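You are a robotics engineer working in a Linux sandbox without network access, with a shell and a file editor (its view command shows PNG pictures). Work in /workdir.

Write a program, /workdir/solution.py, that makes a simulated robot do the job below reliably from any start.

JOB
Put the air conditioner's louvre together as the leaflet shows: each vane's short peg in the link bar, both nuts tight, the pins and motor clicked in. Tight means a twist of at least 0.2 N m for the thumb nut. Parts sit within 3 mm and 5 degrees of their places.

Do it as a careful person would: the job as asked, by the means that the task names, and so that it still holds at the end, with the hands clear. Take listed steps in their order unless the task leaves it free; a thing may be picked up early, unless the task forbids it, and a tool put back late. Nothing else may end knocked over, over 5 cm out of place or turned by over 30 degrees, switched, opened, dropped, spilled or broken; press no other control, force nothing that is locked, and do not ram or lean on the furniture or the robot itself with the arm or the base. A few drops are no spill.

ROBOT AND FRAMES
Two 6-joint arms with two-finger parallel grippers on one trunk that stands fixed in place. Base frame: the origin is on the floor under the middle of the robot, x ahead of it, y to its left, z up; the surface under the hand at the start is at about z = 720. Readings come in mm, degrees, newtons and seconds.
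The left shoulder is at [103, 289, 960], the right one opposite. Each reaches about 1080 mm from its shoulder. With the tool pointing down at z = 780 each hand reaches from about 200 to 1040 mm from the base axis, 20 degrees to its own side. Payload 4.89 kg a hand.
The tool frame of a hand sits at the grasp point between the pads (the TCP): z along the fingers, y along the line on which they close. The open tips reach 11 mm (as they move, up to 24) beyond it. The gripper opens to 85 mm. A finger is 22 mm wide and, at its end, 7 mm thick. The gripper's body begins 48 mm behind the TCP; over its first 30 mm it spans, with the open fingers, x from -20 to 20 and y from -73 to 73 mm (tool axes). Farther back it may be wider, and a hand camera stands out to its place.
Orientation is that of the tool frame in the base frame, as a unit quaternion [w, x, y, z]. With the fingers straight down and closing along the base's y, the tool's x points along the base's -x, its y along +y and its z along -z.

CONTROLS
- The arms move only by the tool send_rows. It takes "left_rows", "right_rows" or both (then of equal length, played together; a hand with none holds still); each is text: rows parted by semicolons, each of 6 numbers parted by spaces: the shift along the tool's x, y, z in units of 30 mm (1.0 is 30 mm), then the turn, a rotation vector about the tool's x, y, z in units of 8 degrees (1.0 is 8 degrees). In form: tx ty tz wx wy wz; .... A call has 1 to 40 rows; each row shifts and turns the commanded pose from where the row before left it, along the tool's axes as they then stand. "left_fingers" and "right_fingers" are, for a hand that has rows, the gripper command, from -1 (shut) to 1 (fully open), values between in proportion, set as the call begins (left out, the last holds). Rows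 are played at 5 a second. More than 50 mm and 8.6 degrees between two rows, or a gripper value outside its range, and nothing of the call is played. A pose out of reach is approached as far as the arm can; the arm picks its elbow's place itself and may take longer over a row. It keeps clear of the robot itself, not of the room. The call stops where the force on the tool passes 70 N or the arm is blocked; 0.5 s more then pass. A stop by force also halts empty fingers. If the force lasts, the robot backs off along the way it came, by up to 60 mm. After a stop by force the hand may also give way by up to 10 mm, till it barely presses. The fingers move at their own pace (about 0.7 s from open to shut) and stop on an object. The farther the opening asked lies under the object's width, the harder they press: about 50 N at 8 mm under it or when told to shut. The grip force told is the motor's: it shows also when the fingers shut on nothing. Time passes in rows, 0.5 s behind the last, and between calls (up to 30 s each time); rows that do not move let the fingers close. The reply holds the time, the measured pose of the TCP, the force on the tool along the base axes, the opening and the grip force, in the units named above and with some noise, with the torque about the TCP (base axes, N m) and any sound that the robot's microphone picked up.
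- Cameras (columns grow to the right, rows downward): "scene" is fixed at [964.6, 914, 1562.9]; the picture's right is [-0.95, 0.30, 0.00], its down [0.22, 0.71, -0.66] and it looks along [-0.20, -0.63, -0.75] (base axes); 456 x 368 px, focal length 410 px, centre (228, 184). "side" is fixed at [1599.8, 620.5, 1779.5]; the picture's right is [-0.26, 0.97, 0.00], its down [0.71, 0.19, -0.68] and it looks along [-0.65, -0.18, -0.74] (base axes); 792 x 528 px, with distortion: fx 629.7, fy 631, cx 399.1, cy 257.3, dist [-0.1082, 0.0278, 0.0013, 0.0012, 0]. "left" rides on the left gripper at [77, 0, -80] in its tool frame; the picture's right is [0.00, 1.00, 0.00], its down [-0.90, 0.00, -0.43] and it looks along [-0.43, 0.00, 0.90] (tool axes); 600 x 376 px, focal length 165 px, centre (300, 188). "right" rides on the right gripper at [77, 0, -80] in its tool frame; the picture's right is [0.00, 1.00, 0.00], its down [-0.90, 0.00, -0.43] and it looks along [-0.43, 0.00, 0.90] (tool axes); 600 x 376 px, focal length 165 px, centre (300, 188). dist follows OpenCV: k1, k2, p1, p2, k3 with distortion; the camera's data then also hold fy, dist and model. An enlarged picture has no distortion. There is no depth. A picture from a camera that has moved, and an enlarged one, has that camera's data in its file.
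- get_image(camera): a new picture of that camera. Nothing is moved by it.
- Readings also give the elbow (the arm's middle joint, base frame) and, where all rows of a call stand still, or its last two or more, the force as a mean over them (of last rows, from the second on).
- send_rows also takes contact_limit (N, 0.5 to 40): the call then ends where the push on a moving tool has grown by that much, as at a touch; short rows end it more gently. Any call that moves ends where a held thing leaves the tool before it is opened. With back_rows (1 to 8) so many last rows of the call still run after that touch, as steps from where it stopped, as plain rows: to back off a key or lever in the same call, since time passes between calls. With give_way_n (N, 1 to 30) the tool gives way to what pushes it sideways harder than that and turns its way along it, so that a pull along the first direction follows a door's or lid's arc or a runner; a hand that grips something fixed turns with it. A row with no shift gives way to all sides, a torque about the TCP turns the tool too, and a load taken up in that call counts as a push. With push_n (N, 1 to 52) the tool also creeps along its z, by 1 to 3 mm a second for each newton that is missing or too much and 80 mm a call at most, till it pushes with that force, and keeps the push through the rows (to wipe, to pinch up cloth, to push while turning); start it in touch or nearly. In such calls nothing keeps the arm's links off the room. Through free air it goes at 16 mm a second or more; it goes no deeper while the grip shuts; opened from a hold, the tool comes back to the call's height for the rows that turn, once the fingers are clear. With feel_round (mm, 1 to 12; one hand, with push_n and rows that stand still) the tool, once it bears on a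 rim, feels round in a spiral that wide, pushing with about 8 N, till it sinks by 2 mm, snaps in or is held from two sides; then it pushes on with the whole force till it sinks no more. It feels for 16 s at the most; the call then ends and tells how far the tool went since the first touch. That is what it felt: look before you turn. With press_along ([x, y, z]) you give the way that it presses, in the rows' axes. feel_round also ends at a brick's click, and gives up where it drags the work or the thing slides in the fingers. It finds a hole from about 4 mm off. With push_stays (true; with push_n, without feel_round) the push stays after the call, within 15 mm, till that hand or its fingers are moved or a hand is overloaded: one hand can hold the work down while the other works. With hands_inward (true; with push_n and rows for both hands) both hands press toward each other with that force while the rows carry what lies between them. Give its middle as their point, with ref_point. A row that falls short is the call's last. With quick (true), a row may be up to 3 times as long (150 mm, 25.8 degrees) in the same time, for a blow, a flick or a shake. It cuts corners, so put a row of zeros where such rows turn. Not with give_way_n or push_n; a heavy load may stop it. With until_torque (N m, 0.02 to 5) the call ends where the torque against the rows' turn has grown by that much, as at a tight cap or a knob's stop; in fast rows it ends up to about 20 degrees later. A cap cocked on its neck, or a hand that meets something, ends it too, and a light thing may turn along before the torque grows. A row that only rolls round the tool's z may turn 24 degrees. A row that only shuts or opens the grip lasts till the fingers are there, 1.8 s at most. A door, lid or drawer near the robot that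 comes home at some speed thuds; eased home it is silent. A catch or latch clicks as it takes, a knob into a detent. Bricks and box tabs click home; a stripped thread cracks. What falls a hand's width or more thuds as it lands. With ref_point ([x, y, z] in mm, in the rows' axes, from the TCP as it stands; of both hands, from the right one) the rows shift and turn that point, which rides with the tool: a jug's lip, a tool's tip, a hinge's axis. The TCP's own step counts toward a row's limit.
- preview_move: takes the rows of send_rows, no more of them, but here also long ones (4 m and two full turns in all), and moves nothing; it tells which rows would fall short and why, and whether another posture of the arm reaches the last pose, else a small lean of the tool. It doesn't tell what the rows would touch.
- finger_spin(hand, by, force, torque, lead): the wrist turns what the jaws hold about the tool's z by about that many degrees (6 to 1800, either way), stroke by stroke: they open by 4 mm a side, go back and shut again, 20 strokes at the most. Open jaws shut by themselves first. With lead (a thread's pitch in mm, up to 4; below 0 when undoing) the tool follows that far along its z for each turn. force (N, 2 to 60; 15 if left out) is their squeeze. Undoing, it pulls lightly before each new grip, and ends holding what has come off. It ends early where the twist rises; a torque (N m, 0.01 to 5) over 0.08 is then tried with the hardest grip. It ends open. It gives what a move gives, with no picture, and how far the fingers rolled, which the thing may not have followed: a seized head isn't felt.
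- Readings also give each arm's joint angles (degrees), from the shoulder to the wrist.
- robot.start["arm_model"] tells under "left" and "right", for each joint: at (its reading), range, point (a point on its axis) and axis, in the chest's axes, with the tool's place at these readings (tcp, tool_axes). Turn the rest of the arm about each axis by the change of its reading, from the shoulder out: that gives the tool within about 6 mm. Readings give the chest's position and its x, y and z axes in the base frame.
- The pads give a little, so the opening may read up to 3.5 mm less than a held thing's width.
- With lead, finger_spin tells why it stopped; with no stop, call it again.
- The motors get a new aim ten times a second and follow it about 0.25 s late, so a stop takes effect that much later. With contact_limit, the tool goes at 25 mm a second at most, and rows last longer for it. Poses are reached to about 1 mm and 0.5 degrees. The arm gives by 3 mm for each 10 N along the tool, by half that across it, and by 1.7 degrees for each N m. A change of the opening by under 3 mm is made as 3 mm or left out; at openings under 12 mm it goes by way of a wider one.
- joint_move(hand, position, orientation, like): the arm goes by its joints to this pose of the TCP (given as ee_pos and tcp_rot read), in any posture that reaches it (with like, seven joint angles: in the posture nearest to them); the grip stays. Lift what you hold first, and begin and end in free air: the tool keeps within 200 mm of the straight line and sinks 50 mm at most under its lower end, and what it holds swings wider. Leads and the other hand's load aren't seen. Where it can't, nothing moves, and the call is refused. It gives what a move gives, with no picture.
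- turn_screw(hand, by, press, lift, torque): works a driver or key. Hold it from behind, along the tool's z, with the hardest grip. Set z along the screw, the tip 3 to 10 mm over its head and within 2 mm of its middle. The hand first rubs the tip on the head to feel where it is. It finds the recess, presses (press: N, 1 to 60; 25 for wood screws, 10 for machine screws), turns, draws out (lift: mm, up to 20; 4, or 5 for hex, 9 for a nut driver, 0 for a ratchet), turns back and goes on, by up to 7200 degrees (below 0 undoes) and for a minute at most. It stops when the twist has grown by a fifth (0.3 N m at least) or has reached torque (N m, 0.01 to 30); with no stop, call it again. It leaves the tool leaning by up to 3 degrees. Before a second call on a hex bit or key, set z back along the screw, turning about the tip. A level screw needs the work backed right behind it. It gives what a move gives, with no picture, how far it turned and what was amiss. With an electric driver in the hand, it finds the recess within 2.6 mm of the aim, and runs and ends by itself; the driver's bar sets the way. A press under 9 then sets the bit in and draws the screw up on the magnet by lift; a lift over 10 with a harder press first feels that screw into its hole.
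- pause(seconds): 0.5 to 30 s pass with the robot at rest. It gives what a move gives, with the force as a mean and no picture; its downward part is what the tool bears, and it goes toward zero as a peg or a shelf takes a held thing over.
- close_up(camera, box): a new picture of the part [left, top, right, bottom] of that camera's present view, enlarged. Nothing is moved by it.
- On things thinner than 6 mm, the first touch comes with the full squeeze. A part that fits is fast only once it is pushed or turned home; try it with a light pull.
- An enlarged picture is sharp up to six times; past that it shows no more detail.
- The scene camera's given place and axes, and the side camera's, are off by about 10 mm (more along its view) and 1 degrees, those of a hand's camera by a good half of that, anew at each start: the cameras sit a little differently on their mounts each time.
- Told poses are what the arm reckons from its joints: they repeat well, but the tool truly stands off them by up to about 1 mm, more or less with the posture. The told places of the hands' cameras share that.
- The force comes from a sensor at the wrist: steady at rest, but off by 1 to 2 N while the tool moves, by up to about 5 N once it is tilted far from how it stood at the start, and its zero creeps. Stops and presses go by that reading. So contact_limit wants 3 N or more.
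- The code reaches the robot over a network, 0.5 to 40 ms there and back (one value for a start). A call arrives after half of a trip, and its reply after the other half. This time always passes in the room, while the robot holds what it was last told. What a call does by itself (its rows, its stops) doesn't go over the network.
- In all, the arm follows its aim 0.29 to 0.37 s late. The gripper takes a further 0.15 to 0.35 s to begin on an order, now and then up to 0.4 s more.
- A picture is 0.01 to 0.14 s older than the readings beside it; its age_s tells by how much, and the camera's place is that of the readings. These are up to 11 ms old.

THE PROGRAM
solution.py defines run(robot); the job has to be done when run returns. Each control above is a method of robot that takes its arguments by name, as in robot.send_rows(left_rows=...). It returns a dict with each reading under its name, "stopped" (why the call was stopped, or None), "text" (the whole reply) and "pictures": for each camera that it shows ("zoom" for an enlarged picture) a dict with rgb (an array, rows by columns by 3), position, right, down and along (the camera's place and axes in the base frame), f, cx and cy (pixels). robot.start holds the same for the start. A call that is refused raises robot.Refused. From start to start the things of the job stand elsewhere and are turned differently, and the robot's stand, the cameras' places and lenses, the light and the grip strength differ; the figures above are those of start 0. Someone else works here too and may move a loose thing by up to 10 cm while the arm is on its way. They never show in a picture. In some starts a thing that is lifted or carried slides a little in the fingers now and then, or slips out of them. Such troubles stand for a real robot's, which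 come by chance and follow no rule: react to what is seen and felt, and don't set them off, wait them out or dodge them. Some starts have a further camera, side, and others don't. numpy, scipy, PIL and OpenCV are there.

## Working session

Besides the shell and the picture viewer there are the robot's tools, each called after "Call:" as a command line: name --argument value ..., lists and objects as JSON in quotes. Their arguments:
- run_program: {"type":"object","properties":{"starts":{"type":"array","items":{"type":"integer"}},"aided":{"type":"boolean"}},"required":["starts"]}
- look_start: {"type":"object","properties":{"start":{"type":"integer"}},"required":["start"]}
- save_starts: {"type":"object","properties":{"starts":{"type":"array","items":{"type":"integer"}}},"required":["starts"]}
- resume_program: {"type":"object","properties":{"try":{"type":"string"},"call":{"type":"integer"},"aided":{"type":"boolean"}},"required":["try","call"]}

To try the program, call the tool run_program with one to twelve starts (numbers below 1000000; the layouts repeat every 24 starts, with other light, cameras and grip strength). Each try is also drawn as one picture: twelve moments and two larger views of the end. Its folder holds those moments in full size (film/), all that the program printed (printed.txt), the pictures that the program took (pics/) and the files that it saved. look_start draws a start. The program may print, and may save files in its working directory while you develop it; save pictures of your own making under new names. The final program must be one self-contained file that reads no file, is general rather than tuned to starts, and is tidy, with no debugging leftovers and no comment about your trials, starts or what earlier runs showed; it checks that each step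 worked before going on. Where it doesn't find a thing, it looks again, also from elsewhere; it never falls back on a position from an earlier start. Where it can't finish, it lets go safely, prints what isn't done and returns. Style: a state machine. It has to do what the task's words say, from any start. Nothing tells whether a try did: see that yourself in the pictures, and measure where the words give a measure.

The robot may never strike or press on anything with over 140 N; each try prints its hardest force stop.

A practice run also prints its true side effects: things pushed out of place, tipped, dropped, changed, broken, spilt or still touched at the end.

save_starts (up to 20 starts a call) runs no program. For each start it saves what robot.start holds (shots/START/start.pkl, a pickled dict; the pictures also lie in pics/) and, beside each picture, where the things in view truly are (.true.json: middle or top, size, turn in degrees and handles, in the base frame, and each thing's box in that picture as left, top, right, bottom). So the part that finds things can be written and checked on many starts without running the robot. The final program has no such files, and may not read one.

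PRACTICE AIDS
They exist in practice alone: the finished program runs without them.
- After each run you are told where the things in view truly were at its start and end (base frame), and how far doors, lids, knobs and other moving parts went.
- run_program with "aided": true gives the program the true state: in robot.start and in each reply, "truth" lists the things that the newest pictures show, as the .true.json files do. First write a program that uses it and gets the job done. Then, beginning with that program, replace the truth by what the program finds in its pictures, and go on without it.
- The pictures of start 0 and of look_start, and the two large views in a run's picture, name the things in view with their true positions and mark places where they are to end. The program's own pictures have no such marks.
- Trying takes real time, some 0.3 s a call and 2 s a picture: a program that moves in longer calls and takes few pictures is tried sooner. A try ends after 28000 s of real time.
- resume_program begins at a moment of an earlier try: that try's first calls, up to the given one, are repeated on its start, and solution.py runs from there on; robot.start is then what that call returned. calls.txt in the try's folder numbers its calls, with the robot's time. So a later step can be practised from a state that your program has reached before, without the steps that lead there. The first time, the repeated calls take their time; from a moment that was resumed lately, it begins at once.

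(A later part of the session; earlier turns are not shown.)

```bash
cd /workdir; cat src/55_cell.py src/70_job.py
```

```text
# ---------------------------------------------------------------- the work place

RASTER = ((420, -280), (720, -260), (420, 60), (720, 100), (990, 200), (1000, 560), (720, 470), (440, 420))
PARKED = np.array([-28.0, -19.0, 127.0, 108.0, 90.0])
FURNITURE = Shape(grain=500)
FURNITURE.solid([0, -1500, TABLE - 100], [2000, 1500, TABLE])
FURNITURE.solid([540, -1500, 1410], [2000, 1500, 1500])
BACKGROUND = Shape(grain=100)       # the room that is left to the leaflet, behind the trays
for depth, height in ((60, 110), (110, 200), (160, 270)):
    BACKGROUND.solid([depth, -420, 0], [600, 420, height])


def is_over(tray, place, margin=0.0):
    return np.all(np.abs(tray.pose.local(place)[:2]) < np.array([TRAY_LENGTH, TRAY_WIDTH]) / 2 + margin)


class Cell:
    """The two arms, and what they know of the things on the table."""

    def __init__(self, robot):
        readings = dict(robot.start)
        self.arms = Arm(robot, "left", readings), Arm(robot, "right", readings)
        self.frame, self.trays = None, []
        self.is_frame_lost = False
        self.parts = []             # the loose parts on the table
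        self.steps_done = 0
        self.shifts = {}            # how far the robot has slid the frame and the vane tray, by their names
        self.surroundings = [(FURNITURE, Pose())]
        self.surveys = 0
        self.tried = []             # poses of the tool that have not worked

    def other(self, arm):
        return self.arms[arm is self.arms[0]]

    def nearest_arm(self, place):
        return min(self.arms, key=lambda arm: np.linalg.norm(place - arm.base))

    def all_of(self, kind):
        return [part for part in self.parts if part.kind is kind]

    def missing(self, kind):
        """How many parts of that kind have to be lying on the table."""
        return [step[0] for step in LEAFLET[self.steps_done:]].count(kind) - [arm.load for arm in self.arms].count(kind)

    def screens(self):
        return [self.frame.body] if self.frame else []

    def bodies(self, without=None):
        things = [thing for thing in (self.frame, *self.trays, *self.parts) if thing and thing is not without]
        return [thing.body for thing in things] + self.surroundings

    def assembly(self):
        """The bare frame and each of the parts in it, as bodies of their own."""
        return [(frame_after(0).shape, self.frame.pose),
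                *((kind.shape, self.frame.pose @ place) for kind, place in LEAFLET[:self.steps_done])]

    def displaced(self):
        """The things that the robot has slid far from their places, the latest first."""
        things = {thing.kind.name: thing for thing in (self.frame, *self.trays) if thing}
        return [things[name] for name in reversed(self.shifts) if np.linalg.norm(self.shifts[name]) > 25]

    def is_near_tray(self, part, margin):
        return any(is_over(tray, part.middle, margin) for tray in self.trays)

    def tick_off(self):
        self.steps_done += 1
        self.frame.kind = frame_after(self.steps_done)

    def tries_near(self, tool):
        """How many failed tries were much like this pose of the tool; one from another side counts for a third."""
        return sum(1 if angle_between(tool.z, other.z) < 10 and abs(tool.y @ other.y) > 0.95 else 1 / 3
                   for other in self.tried if np.linalg.norm(tool.p - other.p) < 20)

    # moving

    def clearance(self, arm, joints, alone=False):
        balls = arm.balls(joints)
        gap = gap_to_shapes(balls, self.bodies())
        other = self.other(arm)
        return gap if alone else min(gap, gap_between(balls, other.balls(other.joints)))

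    def go(self, arm, joints, width=None):
        way = route(arm, joints, functools.partial(self.clearance, arm))
        if way is None:
            raise Setback(f"the {arm.name} arm has no clear way")
        stopped = arm.follow(way, 1 if way else 4, width=width)
        if stopped or arm.pose.gap_to(arm.posture(joints)[0])[0] > 8:
            raise Setback(f"the {arm.name} arm did not arrive: {stopped or 'it fell short'}")

    def park(self, arm):
        if np.abs(arm.joints[:5] - PARKED).max() > 3:
            self.go(arm, np.r_[PARKED, np.clip(arm.joints[5], -160, 160)])

    def travel(self, arm, pose, width=None):
        """Takes the tool to that pose, after getting an empty other hand out of the way."""
        joints = arm.solve(pose)
        if joints is None:
            raise Setback(f"the {arm.name} arm does not reach")
        if self.other(arm).load is None:
            self.park(self.other(arm))
        self.go(arm, joints, width)

    # looking

    def vantage(self, arm, target, distance, earlier=None, side=EZ):
        """A tool pose from which the camera sees the target: from that side, or 30 degrees off an earlier view."""
        options = []
        for lean, camera_bearing in itertools.product((-25, -12, 0, 12, 25, 38), range(self.surveys * 7 % 20, 360, 20)):
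            pose = viewpoint(target, camera_bearing, distance, lean, 16)
            joints, eye = arm.solve(pose), pose(CAMERA_MOUNT.p)
            if joints is not None:
                cost = angle_between(eye - target, side)
                if earlier:
                    cost = 0.3 * cost + abs(angle_between(eye - target, earlier.camera.p - target) - 30)
                cost += 30 * any(shape.hides(at.local(eye), at.local(target[None] + 30 * EZ), 12)[0]
                                 for shape, at in self.screens())
                options.append((cost + 0.06 * np.abs(joints - arm.joints).max(), joints, pose))
        for _, joints, pose in sorted(options, key=lambda option: option[0]):
            if self.clearance(arm, joints, alone=True) > ROOM:
                return pose
        raise Setback("there is no place to look from")

    def view_of(self, arm, target, radius, distance, earlier=None, side=EZ):
        self.travel(arm, self.vantage(arm, target, distance, earlier, side))
        camera = arm.pose @ arm.mount
        return arm.look_at(target + radius * np.array([camera.y, -camera.y]), self.screens())

    def pair_of_views(self, target, radius, distance):
        arm = self.nearest_arm(target)
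        first = self.view_of(arm, target, radius, distance)
        return [first, self.view_of(arm, target, radius, distance, first)]

    def find_frame(self):
        """Looks for the frame round the place where it was."""
        self.surveys += 1
        views = self.pair_of_views(self.frame.middle, 240, 400)
        for view in views:
            view.screens[1:] = []
        frame = shoved(self.frame, views)
        if frame.support < DOUBTFUL:
            raise Setback("the frame is not in sight")
        self.frame, self.is_frame_lost = frame, False

    def survey(self):
        """Looks over the whole table, each time from other places."""
        side = -1 if self.surveys % 3 == 2 and not self.frame else 1
        places = [np.array([x, side * y, PLAN_LEVEL]) + 45 * heading(140 * self.surveys) * min(self.surveys, 1)
                  for x, y in RASTER]
        self.surveys += 1
        self.take_stock([self.view_of(self.nearest_arm(place), place, 225, 400) for place in places], [720, 130 * side])

    def take_stock(self, views, middle, size=(1000, 1250)):
        """Finds the frame, the trays and the loose parts in views of the whole table."""
        for view in views:
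            view.screens[1:] = []
        kinds = frame_after(self.steps_done), PARTS_TRAY, VANE_TRAY
        found = guesses(dict.fromkeys(kinds[bool(self.frame):], 5), plan_view(views, middle, size, 2.5), views)
        if self.frame:
            found += [shoved(self.frame, views), *(refit(tray.kind, tray.pose, views) for tray in self.trays)]
        surest = {thing.kind: thing for thing in reversed(distinct(found, views))}
        if len(surest) < len(kinds):
            raise Setback("the frame and its two trays are not all in sight")
        self.frame, *self.trays = (surest[kind] for kind in kinds)
        self.is_frame_lost, self.surroundings[1:] = False, [(BACKGROUND, self.far_side())]
        for view in views:
            view.screens[1:] = self.screens()
        kinds = {kind: 4 * self.missing(kind) + 4 for kind in PARTS if self.missing(kind)}
        found = guesses(kinds, plan_view(views, middle, size, 1.5), views)
        self.note(distinct(found + [refit(part.kind, part.pose, views) for part in self.parts], views))

    def far_side(self):
        """A pose on the line behind the trays, with x pointing away from the robot."""
        trays = [tray.pose for tray in self.trays]
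        middle = (trays[0].p + trays[1].p) / 2
        away = unit(sum(tray.x * np.sign(tray.x @ middle) for tray in trays))
        depth = max((tray.p - middle) @ away for tray in trays) + TRAY_LENGTH / 2
        return Pose(middle + depth * away, axes_from(EZ, np.cross(EZ, away)))

    def note(self, parts):
        """Takes the surest of these as the parts on the table, no more of each kind than there are."""
        parts = [part for part in parts if gap_to_shapes(np.r_[part.middle, 0][None], self.surroundings[1:]) > 0]
        self.parts = [part for kind in PARTS
                      for part in [part for part in parts if part.kind is kind][:self.missing(kind)]]

    def inspect(self, target, kind):
        """Looks closely from two sides for a part of that kind; gives those that are seen whole there."""
        radius = max(100, kind.shape.bounds[1] + 25)
        views = self.pair_of_views(target, radius, 170 + radius)

        def shown(thing):
            places = thing.pose(evenly(thing.kind.shape.balls[:, :3], 30))
            return min(view.shows(places, thing.body).mean() for view in views)

        for thing in (self.frame, *self.trays):
            remeasure(thing, views)
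        kinds = {other: 2 * self.missing(other) + (8 if other is kind else 2) for other in PARTS if self.missing(other)}
        plans = [plan_view([view], target, [2.8 * radius] * 2, radius / 125) for view in views]
        found = [part for plan in plans for part in guesses(kinds, plan, views)]
        found += [refit(part.kind, part.pose, views) for part in self.parts if shown(part) > 0.3]
        whole = [part for part in found if shown(part) > 0.7]
        for part in found:
            part.support *= 1 if part in whole else 0.7
        self.note(distinct(found + [part for part in self.parts if shown(part) <= 0.7], views))
        return [part for part in whole if part in self.all_of(kind)]

    def hiding_places(self, near):
        """Places from which all of the trays, the frame and the table round them are seen; the nearest first."""
        spots = [*(tray.pose(spot) for tray in self.trays for spot in grid((-125, 0, 125), (-85, 85), [0])),
                 *self.frame.pose(grid((-90, 90), (-60, 60), [0]))]
        return sorted((np.r_[spot[:2], PLAN_LEVEL] for spot in spots), key=lambda spot: np.linalg.norm(spot - near))


# ---------------------------------------------------------------- the job

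STRAIGHT = 3.0      # how far a vane may have swung at the end
PATIENCE = 24       # setbacks and detours that one step of the leaflet may take


class Job:
    """The assembly as a state machine: each state is a method that gives the next state, or None at the end."""

    def __init__(self, robot):
        self.robot, self.cell = robot, Cell(robot)
        self.wanted, self.pick = [], None       # the parts of which one is to be picked up next, and how
        self.is_clearing = False                # whether it is wanted because it lies in the way
        self.to_fit = True                      # whether it is to be fitted, or only moved
        self.inserted, self.securings = False, 0    # how far the part of this step has come
        self.is_tight = False
        self.askew = []                         # where along the frame vanes have swung too far
        self.offset = None                      # its pose from its place
        self.troubles = self.fumbles = 0        # in this step, and with the part now in hand
        self.last_seen, self.has_searched = None, False       # where the part of this step was last seen

    step = property(lambda self: LEAFLET[self.cell.steps_done])
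    holder = property(lambda self: next((arm for arm in self.cell.arms if arm.load), None))

    def run(self):
        state = self.calibrate
        while state and self.troubles < PATIENCE:
            try:
                state = state()
            except (Setback, self.robot.Refused) as trouble:
                print(f"Setback: {trouble}")
                self.troubles += 1
                state = self.recover
        if state:
            self.give_up()

    def calibrate(self):
        for arm in self.cell.arms:
            if not arm.is_calibrated:
                arm.grip(OPEN)
                arm.calibrate()
            if not arm.is_calibrated:
                self.cell.go(arm, np.r_[PARKED, 50 * (self.troubles % 5 - 2)])
                raise Setback(f"the {arm.name} camera does not make out its fingers")
        return self.survey

    def survey(self):
        self.cell.survey()
        self.has_searched = False
        return self.plan

    def plan(self):
        """Decides what the next step of the leaflet calls for."""
        cell = self.cell
        if cell.steps_done == len(LEAFLET):
            return self.review
        if self.inserted:
            return self.check
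        if not is_within_reach(cell, cell.frame.pose):
            return self.fetch_frame
        kind, place = self.step
        obstacles = in_the_way(cell, kind, cell.frame.pose @ place)
        self.wanted, self.is_clearing = obstacles[:1] or cell.all_of(kind), bool(obstacles)
        if not self.wanted and self.has_searched:
            raise Setback(f"no {kind.name} is in sight")
        return self.choose if self.wanted else self.search

    def search(self):
        """Looks closely at place after place, till it finds the part that the survey has missed."""
        cell, kind = self.cell, self.step[0]
        self.troubles += 3
        self.has_searched = True
        for spot in cell.hiding_places(cell.trays[kind is VANE].pose.p if self.last_seen is None else self.last_seen):
            if any(part.support > FAIR for part in cell.inspect(spot, kind)):
                break
        return self.plan

    def fetch_frame(self):
        self.troubles += 1
        slide(self.cell, self.cell.frame, frame_shift(self.cell))
        return self.plan

    def choose(self):
        """Looks closely at the wanted parts till there is one that can be picked up."""
        cell, kind, seen = self.cell, self.wanted[0].kind, []
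        target = cell.frame.pose @ self.step[1] if kind is self.step[0] else None

        def bother(part):
            reach = np.linalg.norm(part.middle - cell.nearest_arm(part.middle).base)
            return reach + 200 * is_covered(cell, part) - 300 * part.support

        for thing in sorted(self.wanted, key=bother):
            if all(np.linalg.norm(thing.middle - part.middle) > 15 for part in seen):
                self.last_seen, parts = thing.middle, cell.inspect(thing.middle, kind)
                if self.is_clearing:
                    parts = [part for part in parts if np.linalg.norm(part.middle - thing.middle) < 40]
                else:
                    parts = [part for part in parts
                             if part.support > FAIR or self.has_searched and cell.is_near_tray(part, 15)]
                self.pick, self.to_fit = parts and best_pick(cell, parts, target), bool(target)
                if self.pick:
                    return self.take
                seen += parts
        self.wanted = sorted((part for part in seen if part in cell.parts), key=lambda part: -part.support)
        if not self.wanted and (self.has_searched or self.is_clearing):
            raise Setback(f"the {kind.name} is not where it was seen")
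        return self.make_room if self.wanted else self.search

    def make_room(self):
        """Moves a part that cannot be picked up for fitting as it lies."""
        self.troubles += 1
        self.pick, self.to_fit = best_pick(self.cell, self.wanted, None), False
        if self.pick:
            return self.take
        for part in self.wanted:
            shift = tray_shift(self.cell, part)
            if shift is not None:
                slide(self.cell, self.cell.trays[1], shift)
                return self.plan
        for part in self.wanted:
            plan = part.support > FAIR and best_drag(self.cell, part)
            if plan:
                drag(self.cell, *plan)
                part.pose = part.pose.shifted(plan[2])
                return self.plan
        raise Setback(f"no hand gets at the {self.wanted[0].kind.name}")

    def take(self):
        self.fumbles = 0
        pick_up(self.cell, self.pick)
        return self.carry

    def carry(self):
        """Passes the part from hand to hand till it is held for fitting."""
        arm = self.holder
        if not self.to_fit or self.fumbles > 3:
            lay_down(self.cell, arm)
            return self.plan
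        target = self.cell.frame.pose @ self.step[1]
        if seats(arm, arm.load, arm.grasp, target):
            return self.fit
        self.fumbles += 0.5
        self.to_fit = hand_over(self.cell, arm, target)
        self.troubles += not self.to_fit
        return self.carry

    def fit(self):
        for arm in self.cell.arms:
            arm.has_heard_snap = False
        self.inserted, self.securings, self.is_tight = True, 0, False
        insert(self.cell, self.holder, self.step[1])
        return self.check

    def check(self):
        """Measures where the part sits in the frame."""
        cell, (kind, place) = self.cell, self.step
        self.offset = measure_fitted(cell, kind, place)
        if self.offset is None:
            self.inserted = False
            raise Setback(f"the {kind.name} is not seen in its place")
        is_seated = (self.offset.p[2] < 2 and np.linalg.norm(self.offset.p[:2]) < 2.2
                     and (kind in ROUND or Pose().gap_to(self.offset)[1] < 5))
        if kind is NUT and not (is_seated and self.is_tight):
            return self.screw_down
        if kind in (PIN, MOTOR) and self.securings < 3:
            if not (is_seated and self.securings and any(arm.has_heard_snap for arm in cell.arms)):
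                return self.click_in
        if not is_seated:
            self.inserted = False
            cell.parts.append(Thing(kind, cell.frame.pose @ place @ self.offset))
            raise Setback(f"the {kind.name} does not sit right")
        cell.tick_off()
        cell.tried, self.inserted, self.troubles = [], False, 0
        self.last_seen, self.has_searched = None, False
        print(f"Done: {kind.name} ({cell.steps_done} of {len(LEAFLET)})")
        return self.plan

    def screw_down(self):
        self.troubles += 3 * bool(self.securings)
        self.securings += 1
        tighten(self.cell, self.step[1], self.offset)
        self.is_tight = True
        return self.check

    def click_in(self):
        self.securings += 1
        press_home(self.cell, *self.step, self.offset)
        return self.check

    def recover(self):
        """Gets both hands clear, and goes on with what is still in them."""
        cell = self.cell
        for arm in sorted(cell.arms, key=lambda arm: bool(arm.load)):
            if arm.load and not arm.is_holding:
                arm.load, self.last_seen = None, arm.load_pose.p
            back_out(cell, arm)
        if not cell.frame:
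            return self.calibrate
        is_routine = self.troubles % 3 > 0
        if cell.is_frame_lost and is_routine:
            cell.find_frame()
        if self.holder:
            self.inserted, self.fumbles = False, self.fumbles + 1
            return self.carry
        is_known = (cell.steps_done == len(LEAFLET) or self.inserted
                    or len(cell.all_of(self.step[0])) == cell.missing(self.step[0]))
        return self.plan if is_known and is_routine else self.survey

    def review(self):
        """Measures whether the vanes have stayed straight while the other parts went in."""
        swings = measure_swings(self.cell)
        self.askew = [x for x in swings if abs(swings[x]) > STRAIGHT]
        if self.askew:
            return self.straighten
        return self.put_back if self.cell.displaced() else self.finish

    def straighten(self):
        self.troubles += 3
        for x in self.askew:
            straighten(self.cell, Pose([x, 0, 0]))
        return self.review

    def put_back(self):
        self.troubles += 1
        put_back(self.cell)
        return self.review

    def finish(self):
        for arm in self.cell.arms:
            self.cell.park(arm)
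        print("The louvre is together.")

    def give_up(self):
        """Puts down what is held and back what was slid, gets the hands clear and tells what is left to do."""
        cell = self.cell
        actions = [*itertools.product((back_out, lay_down), cell.arms), (put_back,),
                   *((Cell.park, arm) for arm in cell.arms)]
        for action, *arguments in actions:
            try:
                action(cell, *arguments)
            except (Setback, self.robot.Refused) as trouble:
                print(f"Setback: {trouble}")
        left = [kind.name for kind, _ in LEAFLET[cell.steps_done:]] or ["setting the vanes straight"]
        print("Not done:", ", ".join(left + [f"putting back the {thing.kind.name}" for thing in cell.displaced()]))


def run(robot):
    Job(robot).run()
```

```bash
cd /workdir; cat src/40_arm.py src/30_view.py
```

```text
# ---------------------------------------------------------------- hands and arms

OPEN = 85.0
PAD_WIDTH, PAD_LENGTH, PAD_THICKNESS, PAD_SKIN = 21.8, 37.3, 6.75, 1.65
CAMERA_MOUNT = Pose([76.7, 0, -79.7], Rotation.from_rotvec([-19.95, -19.95, 88.38], degrees=True).as_matrix())
CAMERA_SIZE, CAMERA_FOCUS, SHARPEST_ZOOM = np.array([600, 376]), 165.2, 6.0

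UPPER_ARM, FOREARM, WRIST_OFFSET, WRIST_LINK, TOOL_LENGTH = 425.0, 392.0, 134.0, 100.0, 242.0
RIGHT_BASE = np.array([60.0, -420.0, 960.0])
JOINT_RANGES = np.array([[-100, 115], [-60, 110], [10, 160], [-60, 265], [12, 165], [-172, 172]], float)


def fingertip(width):
    """How far the tips reach beyond the TCP at this opening; the fingers swing on 57 mm links."""
    return np.sqrt(57.15 ** 2 - (width / 2 - 5.7) ** 2) - 32.35


@functools.lru_cache(None)
def hand_shape(width):
    """The gripper at an opening: its solids, and the edges of the pads that its own camera sees."""
    hand, tip, side = Shape(grain=2.5), fingertip(width), PAD_WIDTH / 2
    root = tip - PAD_LENGTH
    for sign in (-1, 1):
        inner, skin, outer = sign * (width / 2 + np.array([0, PAD_SKIN, PAD_THICKNESS]))
        for x, near, far, back, front in ((side, 0, PAD_THICKNESS, root, tip), (7, 3, 13.5, root, tip - 5.5),
                                          (14, 0.5, 34, root - 21, root - 1)):
            ys = sorted(sign * (width / 2 + np.array([near, far])))
            hand.solid([-x, ys[0], back], [x, ys[1], front])
        ys = sorted(sign * np.array([width / 4 + 3, max(62, width / 2 + 32)]))
        hand.solid([-20, ys[0], -85], [20, ys[1], root - 19])
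        hand.line([side, skin, root + 1], [side, skin, tip - 5], EX, EX, 2, -sign * EY)
        hand.line([side, outer, root + 1], [side, outer, tip - 5], EX, EX, 2)
        hand.line([-side, inner, root + 1], [-side, inner, tip - 5], -sign * EY, -sign * EY, 2, sign * EY)
        hand.line([5 - side, inner, tip], [side - 5, inner, tip], EZ, -sign * EY, 1, sign * EY)
        hand.line([side, skin + sign / 2, root], [side, outer - sign / 2, root], EX, EX, 0.7, -EZ)
    hand.solid([-18, -30, -90], [18, 30, -48])
    hand.solid([-42, -42, -175], [42, 42, -88])
    hand.solid([-64, -18, -122], [-32, 18, -63])
    hand.solid([40, -10, -126], [80, 10, -100])
    hand.solid([84, -18, -116], [104, 18, -72])
    hand.solid([64, -18, -116], [90, 18, -90])
    return hand


@functools.lru_cache(None)
def hand_balls(width, margin=0.0):
    """Balls that fill the gripper, and points round its pads when these are that much wider and longer."""
    side, tip = PAD_WIDTH / 2 + margin, fingertip(width) + margin
    ys = np.outer([-1, 1], [width / 2, width / 2 + PAD_THICKNESS]).ravel()
    points = np.vstack([grid([-side, side], ys, np.arange(tip, tip - PAD_LENGTH, -2.5), [0]),
                        grid(np.linspace(-side, side, 10), ys, [tip], [0])])
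    return np.vstack([hand_shape(width).balls, points])


def viewpoint(target, camera_bearing, distance, lean=0.0, above_axis=12.0):
    """The tool pose whose camera sees the target from that distance, well above the fingers.

    The line of sight is lean degrees off the vertical, pointing toward the camera's bearing."""
    across = heading(camera_bearing - 90)
    sight = turn(across, lean) @ -EZ
    along = turn(across, -above_axis) @ sight
    camera = Pose(target - distance * sight, axes_from(along, np.cross(along, across)))
    return camera @ CAMERA_MOUNT.inverse()


class Arm:
    """One arm with its gripper and camera. The left arm is the mirror image of the right one."""

    def __init__(self, robot, name, readings):
        self.robot, self.name, self.readings = robot, name, readings
        self.mirror = np.array([1.0, -1.0 if name == "left" else 1.0, 1.0])
        self.base = RIGHT_BASE * self.mirror
        self.mount, self.is_calibrated = CAMERA_MOUNT, False
        self.aim = self.pose                    # the commanded pose, from which the next rows start
        self.asked = OPEN                       # the commanded opening
        self.load, self.grasp = None, None      # the held part's kind, and how it is held
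        self.has_heard_snap = False

    # readings

    def read(self, key):
        return np.array(self.readings[f"{self.name}_{key}"], float)

    @property
    def pose(self):
        return Pose(self.read("ee_pos"), Rotation.from_quat(np.roll(self.read("tcp_rot"), -1)).as_matrix())

    @property
    def joints(self):
        return np.delete(self.read("joint angles"), 2)

    @property
    def width(self):
        return float(self.read("grip_width"))

    @property
    def is_holding(self):
        return self.width > self.asked + 1.5

    @property
    def hand(self):
        return hand_shape(round(self.width * 2) / 2)

    @property
    def load_pose(self):
        return self.pose @ self.grasp.pose.inverse()

    # kinematics

    def solve(self, pose):
        """The joint angles that give this tool pose with the elbow up, or None."""
        x, z = pose.x * self.mirror, pose.z * self.mirror
        wrist = pose.p * self.mirror - RIGHT_BASE - TOOL_LENGTH * z
        radius = np.hypot(*wrist[:2])
        if radius < 2 * WRIST_OFFSET:
            return None
        swing = np.arctan2(wrist[1], wrist[0]) - np.arcsin(WRIST_OFFSET / radius)
        cos, sin = np.cos(swing), np.sin(swing)
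        ahead, aside = z[0] * cos + z[1] * sin, z[1] * cos - z[0] * sin
        pitch = np.arctan2(-ahead, -z[2])
        out = wrist[0] * cos + wrist[1] * sin - WRIST_LINK * np.cos(pitch)
        up = wrist[2] + WRIST_LINK * np.sin(pitch)
        bend = (out ** 2 + up ** 2 - UPPER_ARM ** 2 - FOREARM ** 2) / (2 * UPPER_ARM * FOREARM)
        if abs(bend) > 1:
            return None
        elbow = np.arccos(bend)
        shoulder = np.arctan2(out, up) - np.arctan2(FOREARM * np.sin(elbow), UPPER_ARM + FOREARM * bend)
        inward = np.array([-cos * np.cos(pitch), -sin * np.cos(pitch), np.sin(pitch)])
        roll = np.arctan2(z @ np.cross(inward, x), x @ inward)
        joints = np.degrees([swing, shoulder, elbow, shoulder + elbow - pitch, np.arccos(np.clip(aside, -1, 1)), roll])
        return joints if np.all((joints > JOINT_RANGES[:, 0]) & (joints < JOINT_RANGES[:, 1])) else None

    def reaches(self, pose, back):
        """Whether the tool gets to that pose, and to where it is when shifted by back."""
        joints = [self.solve(pose), self.solve(pose.shifted(back))]
        return all(angles is not None for angles in joints) and np.abs(joints[0] - joints[1]).max() < 60

    def posture(self, joints):
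        """The tool's pose at these joint angles, and balls along the links."""
        swing, shoulder, elbow, wrist_bend, wrist_turn, roll = joints
        ahead, aside = heading(swing), heading(swing + 90)
        upper, fore, link = (ahead * np.sin(a) + EZ * np.cos(a) for a in
                             np.radians([shoulder, shoulder + elbow, shoulder + elbow - wrist_bend + 90]))
        at_elbow = RIGHT_BASE + UPPER_ARM * upper
        at_forearm = at_elbow + FOREARM * fore
        at_bend = at_forearm + WRIST_OFFSET * aside
        wrist = at_bend + WRIST_LINK * link
        z = turn(link, -wrist_turn) @ aside
        x = turn(z, roll) @ -link
        links = ((at_elbow, at_elbow + 140 * aside, 65), (at_elbow, at_forearm, 50),
                 (at_forearm - 20 * aside, at_bend, 46), (at_bend - 15 * link, wrist, 46),
                 (wrist - 15 * z, wrist + 90 * z, 44))
        balls = [[*(a + (b - a) * share) * self.mirror, radius] for a, b, radius in links
                 for share in np.linspace(0, 1, int(np.linalg.norm(b - a) / radius) + 2)]
        x, z = x * self.mirror, z * self.mirror
        return Pose(wrist * self.mirror + TOOL_LENGTH * z, np.column_stack([x, np.cross(z, x), z])), np.array(balls)

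    def balls(self, joints, width=None, loaded=True):
        """Balls that fill the links, the hand and its load."""
        pose, links = self.posture(joints)
        groups = [links, placed((self.hand if width is None else hand_shape(width)).balls, pose)]
        if loaded and self.load:
            groups.append(placed(self.load.shape.balls, pose @ self.grasp.pose.inverse()))
        return np.vstack(groups)

    # calls

    def call(self, control, **arguments):
        reply = getattr(self.robot, control)(**arguments)
        if "clock" in reply:
            self.readings.update(reply)
            self.has_heard_snap |= "snap" in reply["text"]
        return reply

    def send(self, twists, width=None, **options):
        """Plays twists (mm, radians) as rows; gives why the robot stopped early, or None."""
        rows = [" ".join(f"{v:.5f}" for v in twist / np.repeat([30, np.radians(8)], 3)) for twist in twists]
        if width is not None:
            self.asked = float(np.clip(width, 0, OPEN))
            options[f"{self.name}_fingers"] = 2 * self.asked / OPEN - 1
        for first in range(0, len(rows), 40):
            stopped = self.call("send_rows", **{f"{self.name}_rows": ";".join(rows[first:first + 40])},
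                                **options)["stopped"]
            if stopped:
                return stopped
        return None

    def follow(self, poses, rest=0, **options):
        """Plays the poses as rows. The arm stands a little off its aim at random, so the aim is averaged."""
        poses = [self.aim, *poses]
        stopped = self.send([a.twist_to(b) for a, b in zip(poses, poses[1:])] + [np.zeros(6)] * rest, **options)
        lost = stopped or max(poses[-1].gap_to(self.pose)) > 1.8
        self.aim = self.pose if lost else poses[-1].toward(self.pose, 0.25)
        return stopped

    def straight(self, goal, step=ROW_SHIFT, **options):
        distance, angle = self.aim.gap_to(goal)
        count = int(max(distance / step, angle / ROW_TURN)) + 1
        return self.follow([self.aim.toward(goal, (i + 1) / count) for i in range(count)], **options)

    def shift(self, by, step=ROW_SHIFT, **options):
        return self.straight(self.aim.shifted(by), step, **options)

    def arrive(self, goal, step=25.0):
        """Goes straight to the goal through free air, and makes sure that it is there."""
        for _ in range(3):
            stopped = self.straight(goal, step, rest=1)
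            if stopped:
                raise Setback(f"the {self.name} hand was held up: {stopped}")
            if self.pose.gap_to(goal)[0] < 1.2:
                return
        if self.pose.gap_to(goal)[0] > 2:
            raise Setback(f"the {self.name} hand falls short")

    def feel_toward(self, goal, step=3.0, limit=TOUCH):
        """Goes gently toward the goal till the hand touches something; gives the distance that is left."""
        return self.pose.gap_to(goal)[0] if self.straight(goal, step, contact_limit=limit) else 0.0

    def press(self, force, twists, **options):
        """Plays the twists while the tool pushes along its z with that force."""
        self.send(twists, push_n=force, **options)
        self.aim = self.pose

    def unwind(self):
        """Rolls the wrist back to the middle of its range."""
        self.aim = self.pose
        angles = np.linspace(0, -self.joints[5] * self.mirror[1], 24)[1:]
        self.follow([self.aim @ Pose(R=turn(EZ, angle)) for angle in angles], rest=1)

    def grip(self, width):
        self.send([np.zeros(6)] * 4, width=width)

    # pictures

    def take_picture(self, box, screens=()):
        picture = self.call("close_up", camera=self.name, box=[float(v) for v in box])["pictures"]["zoom"]
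        told = axes_from(picture["along"], picture["down"])
        tool = Pose(self.pose.p, told @ CAMERA_MOUNT.R.T)
        return View(picture, tool @ self.mount, tool, [(self.hand, tool), *screens])

    def look_at(self, points, screens=()):
        """A picture that is enlarged as far as it still shows all these points."""
        seen = (self.pose @ self.mount).local(points)
        pixels = np.clip(CAMERA_SIZE / 2 + CAMERA_FOCUS * seen[:, :2] / np.maximum(seen[:, 2:], 1), 0, CAMERA_SIZE)
        half = CAMERA_SIZE / 2 * max((np.ptp(pixels, axis=0) / CAMERA_SIZE).max(), 1 / SHARPEST_ZOOM)
        middle = np.clip((pixels.min(0) + pixels.max(0)) / 2, half, CAMERA_SIZE - half)
        return self.take_picture(np.clip([middle - half, middle + half], 0, CAMERA_SIZE).ravel(), screens)

    def calibrate(self):
        """Finds how the camera truly sits on the hand from pictures of the open fingers."""
        views = [self.take_picture(box) for box in ([170, 190, 270, 310], [330, 190, 430, 310])]
        for view in views:
            view.camera, view.screens = Pose(), []
        hand, nominal = hand_shape(OPEN + 0.2), CAMERA_MOUNT.inverse()
        shifts = grid(np.arange(-15, 15.1, 0.75), np.arange(-15, 15.1, 0.75), np.arange(-24, 24.1, 1.5))
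        scores = sum(view.agreement(hand, nominal, shifts, 2) for view in views)
        tool, quality = fit(hand, nominal.shifted(shifts[scores.argmax()]), views,
                            (1, 1, 0.7, 0.7, 0.5, 0.4, 0.3, 0.3, 0.3), (30, 30, 30, 4, 4, 4))
        self.mount, self.is_calibrated = tool.inverse(), quality > SURE


# ---------------------------------------------------------------- pictures and edge fitting

class View:
    """A picture with its pinhole camera; the camera's axes are right, down and along."""

    def __init__(self, picture, camera, tool=None, screens=()):
        self.rgb = picture["rgb"]
        self.camera, self.tool = camera, tool
        self.f = picture["f"]
        self.centre = np.array([picture["cx"], picture["cy"]]) - 0.5
        self.screens = list(screens)        # (shape, pose) of what may stand in the way
        self.smooth = cv2.GaussianBlur(np.float32(self.rgb), (0, 0), 0.7)
        self.valid = np.pad(np.ones(np.subtract(self.rgb.shape[:2], 8), bool), 4)
        self.maps = {}

    def project(self, points):
        seen = self.camera.local(points)
        return self.centre + self.f * seen[..., :2] / np.maximum(seen[..., 2:], 1e-3)

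    def rays(self, pixels):
        flat = (np.asarray(pixels, float) - self.centre) / self.f
        return np.concatenate([flat, np.ones_like(flat[..., :1])], -1) @ self.camera.R.T

    def on_level(self, pixels, z):
        rays = self.rays(pixels)
        return self.camera.p + rays * (z - self.camera.p[2]) / np.minimum(rays[..., 2:], -1e-3)

    def shows(self, points, owner=(None, None)):
        """Which points are in the picture and not screened; the body that owns them does not count as a screen."""
        pixels = self.project(points)
        seen = np.all((pixels > 3) & (pixels < np.subtract(self.rgb.shape[1::-1], 4)), axis=1)
        rays = unit(points - self.camera.p)
        for shape, pose in self.screens:
            centre, radius = shape.bounds
            centre = pose(centre) - self.camera.p
            behind = seen & (centre @ centre - np.maximum(rays @ centre, 0) ** 2 < radius ** 2)
            if behind.any() and not (shape is owner[0] and np.linalg.norm(pose.p - owner[1].p) < 15):
                seen[behind] = ~shape.hides(pose.local(self.camera.p), pose.local(points[behind]), 0.6)
        return seen

    def outline(self, shape, pose):
        """The shape's visible outline as far as this picture shows it, in the base frame."""
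        places, across, shades = shape.visible_outline(pose.local(self.camera.p))
        seen = self.shows(pose(places), (shape, pose))
        return pose(places[seen]), across[seen] @ pose.R.T, shades[seen]

    def contrast_across(self, places, across, shades, reach):
        """Edge strength on a line across each sample, a pixel a step, and the mm that a step stands for."""
        pixels = self.project(places)
        normals = unit((across @ self.camera.R)[:, :2])
        per_pixel = 1 / ((self.project(places + across * 0.01) - pixels) * normals).sum(1) * 0.01
        half = int(np.clip(np.ceil(reach / np.median(per_pixel)), 2, 60))
        line = pixels[:, None] + np.arange(-half - 2, half + 3)[:, None] * normals[:, None]
        along = normals[:, None, ::-1] * [1, -1]
        colours = sum(cv2.remap(self.smooth, (line + side * along).astype(np.float32), None, cv2.INTER_LINEAR,
                                borderMode=cv2.BORDER_REPLICATE) for side in (-1.2, 0, 1.2)) / 3
        slopes = (colours[:, 2:] - colours[:, :-2]) / 2
        strength = np.sqrt((slopes ** 2).mean(2)) / (colours.mean((1, 2))[:, None] + 25)
        strength[shades[:, None] * slopes.sum(2) > 0] = 0
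        return strength, per_pixel

    def match(self, shape, pose, reach):
        """For each visible sample the edge that it most likely belongs to, within reach mm.

        Rows hold the place, the direction across, the offset along it in mm, the mm a pixel
        and how clear the edge is (0 to 1)."""
        places, across, shades = self.outline(shape, pose)
        if len(places) == 0:
            return np.zeros((0, 9))
        strength, per_pixel = self.contrast_across(places, across, shades, reach)
        before, peak, after = strength[:, :-2], strength[:, 1:-1], strength[:, 2:]
        half = peak.shape[1] // 2
        steps = np.arange(-half, half + 1)
        appeal = np.sqrt(peak) * ((peak >= before) & (peak > after)) * np.exp(-(steps / half) ** 2)
        rows, best = np.arange(len(places)), appeal.argmax(1)
        before, peak, after = before[rows, best], peak[rows, best], after[rows, best]
        fraction = np.clip((after - before) / np.maximum(4 * peak - 2 * (before + after), 1e-9), -0.5, 0.5)
        clear = np.clip((peak - FAINT_EDGE) / (CLEAR_EDGE - FAINT_EDGE), 0, 1) * (appeal[rows, best] > 0)
        return np.column_stack([places, across, (steps[best] + fraction) * per_pixel, per_pixel, clear])

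    def edge_maps(self, tolerance):
        """For each of the directions, how clear an edge across it is within tolerance pixels (0 to 255)."""
        if tolerance in self.maps:
            return self.maps[tolerance]
        du, dv = (cv2.Sobel(self.smooth, cv2.CV_32F, *order, scale=1 / 8) for order in ((1, 0), (0, 1)))
        light = (cv2.blur(self.smooth.mean(2), (7, 7)) + 25) ** 2
        uu, uv, vv = ((a * b).mean(2) / light for a, b in ((du, du), (du, dv), (dv, dv)))
        disc = cv2.getStructuringElement(cv2.MORPH_ELLIPSE, (2 * tolerance + 1,) * 2)
        maps = []
        for angle in np.arange(DIRECTIONS) * 2 * np.pi / DIRECTIONS:
            excess = (uu - vv) * np.float32(np.cos(angle)) + 2 * uv * np.float32(np.sin(angle)) - 0.6 * (uu + vv)
            clear = np.clip((np.sqrt(np.maximum(excess / 0.4, 0)) - FAINT_EDGE) / CLEAR_EDGE, 0, 1) * self.valid
            maps.append(cv2.blur(cv2.dilate(np.uint8(255 * clear), disc), (tolerance + 1 | 1,) * 2))
        return self.maps.setdefault(tolerance, np.array(maps))

    def layers(self, across):
        """Which of the edge maps belongs to each of these directions."""
        normals = across @ self.camera.R
        return np.round(np.arctan2(normals[:, 1], normals[:, 0]) / np.pi * DIRECTIONS).astype(int) % DIRECTIONS

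    def sample(self, maps, layers, places, shifts):
        """The mean of the maps at the places, for each shift of them."""
        seen = (self.camera.local(places) + (shifts @ self.camera.R)[:, None]).astype(np.float32)
        u, v = (np.clip(self.centre[i] + 0.5 + self.f * seen[..., i] / seen[..., 2], 0, maps.shape[2 - i] - 1)
                .astype(np.int32) for i in (0, 1))
        return maps[layers, v, u].mean(1) / 255

    def agreement(self, shape, pose, shifts, tolerance):
        """How well the shape's edges lie on the picture's (0 to 1), for each shift of the pose."""
        places, across, _ = self.outline(shape, pose)
        if len(places) < 12:
            return np.zeros(len(shifts))
        return self.sample(self.edge_maps(tolerance), self.layers(evenly(across, 90)), evenly(places, 90), shifts)


def twist_slopes(matches, pose):
    """How far each matched sample moves across its edge for a twist of the pose."""
    places, across = pose.local(matches[:, :3]), matches[:, 3:6] @ pose.R
    return np.hstack([across, np.cross(places, across)])


def robust_step(slopes, matches, reach, pull, stiffness):
    """Least squares that disregards stray matches and is drawn toward pull; gives step and information."""
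    offsets, per_pixel, clear = matches[:, 6:].T
    step = np.zeros(slopes.shape[1])
    for tolerance in (1.0, 0.6, 0.4, 0.3):
        scale = np.maximum(reach * tolerance, per_pixel * 0.8)
        weights = clear / (1 + ((offsets - slopes @ step) / scale) ** 2) ** 2 / (per_pixel ** 2 + 0.04)
        information = slopes.T @ (slopes * weights[:, None]) + stiffness
        step = np.linalg.solve(information, slopes.T @ (weights * offsets) + stiffness @ pull)
    return step, information


def borne_out(matches):
    """For each sample how clear an edge lies right where it is (0 to 1)."""
    offsets, per_pixel, clear = matches[:, 6:].T
    return np.sqrt(clear) * (np.abs(offsets) < 0.35 + 0.8 * per_pixel)


def support(shape, pose, views):
    """The share of the shape's visible outline that the views bear out."""
    scores = borne_out(np.vstack([view.match(shape, pose, 0.5) for view in views]))
    return float(scores.mean()) if len(scores) >= 12 else 0.0


def samples_seen(shape, pose, views):
    return sum(len(view.outline(shape, pose)[0]) for view in views)


def balance(shape, pose, views):
    """How far the samples that are borne out outweigh those that are not."""
    return sum((borne_out(view.match(shape, pose, 0.5)) - 0.4).sum() for view in views)


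def likeliest(kind, pose, views, lead=2):
    """That pose, unless one of its lookalikes is ahead of it by more than that lead in the views."""
    rivals = [(balance(kind.shape, pose @ other, views), pose @ other) for other in kind.lookalikes]
    if not rivals:
        return pose
    best, rival = max(rivals, key=lambda option: option[0])
    return rival if best > balance(kind.shape, pose, views) + lead else pose


def fit(shape, start, views, reaches, slack, anchor=None):
    """The pose near start at which the shape's edges lie on those of the views, and its support.

    The slack tells how far start may be off: mm along and degrees about its own axes, or those of the anchor."""
    link = (anchor or start).inverse() @ start
    transfer = np.block([[link.R, np.cross(link.p, link.R.T).T], [np.zeros((3, 3)), link.R]])
    stiffness = transfer.T @ np.diag(1 / np.r_[slack[:3], np.radians(slack[3:])] ** 2) @ transfer
    pose = start
    for reach in reaches:
        matches = np.vstack([view.match(shape, pose, reach) for view in views])
        step, _ = robust_step(twist_slopes(matches, pose), matches, reach, pose.twist_to(start), stiffness)
        pose = pose.nudged(step)
    return pose, support(shape, pose, views)
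```

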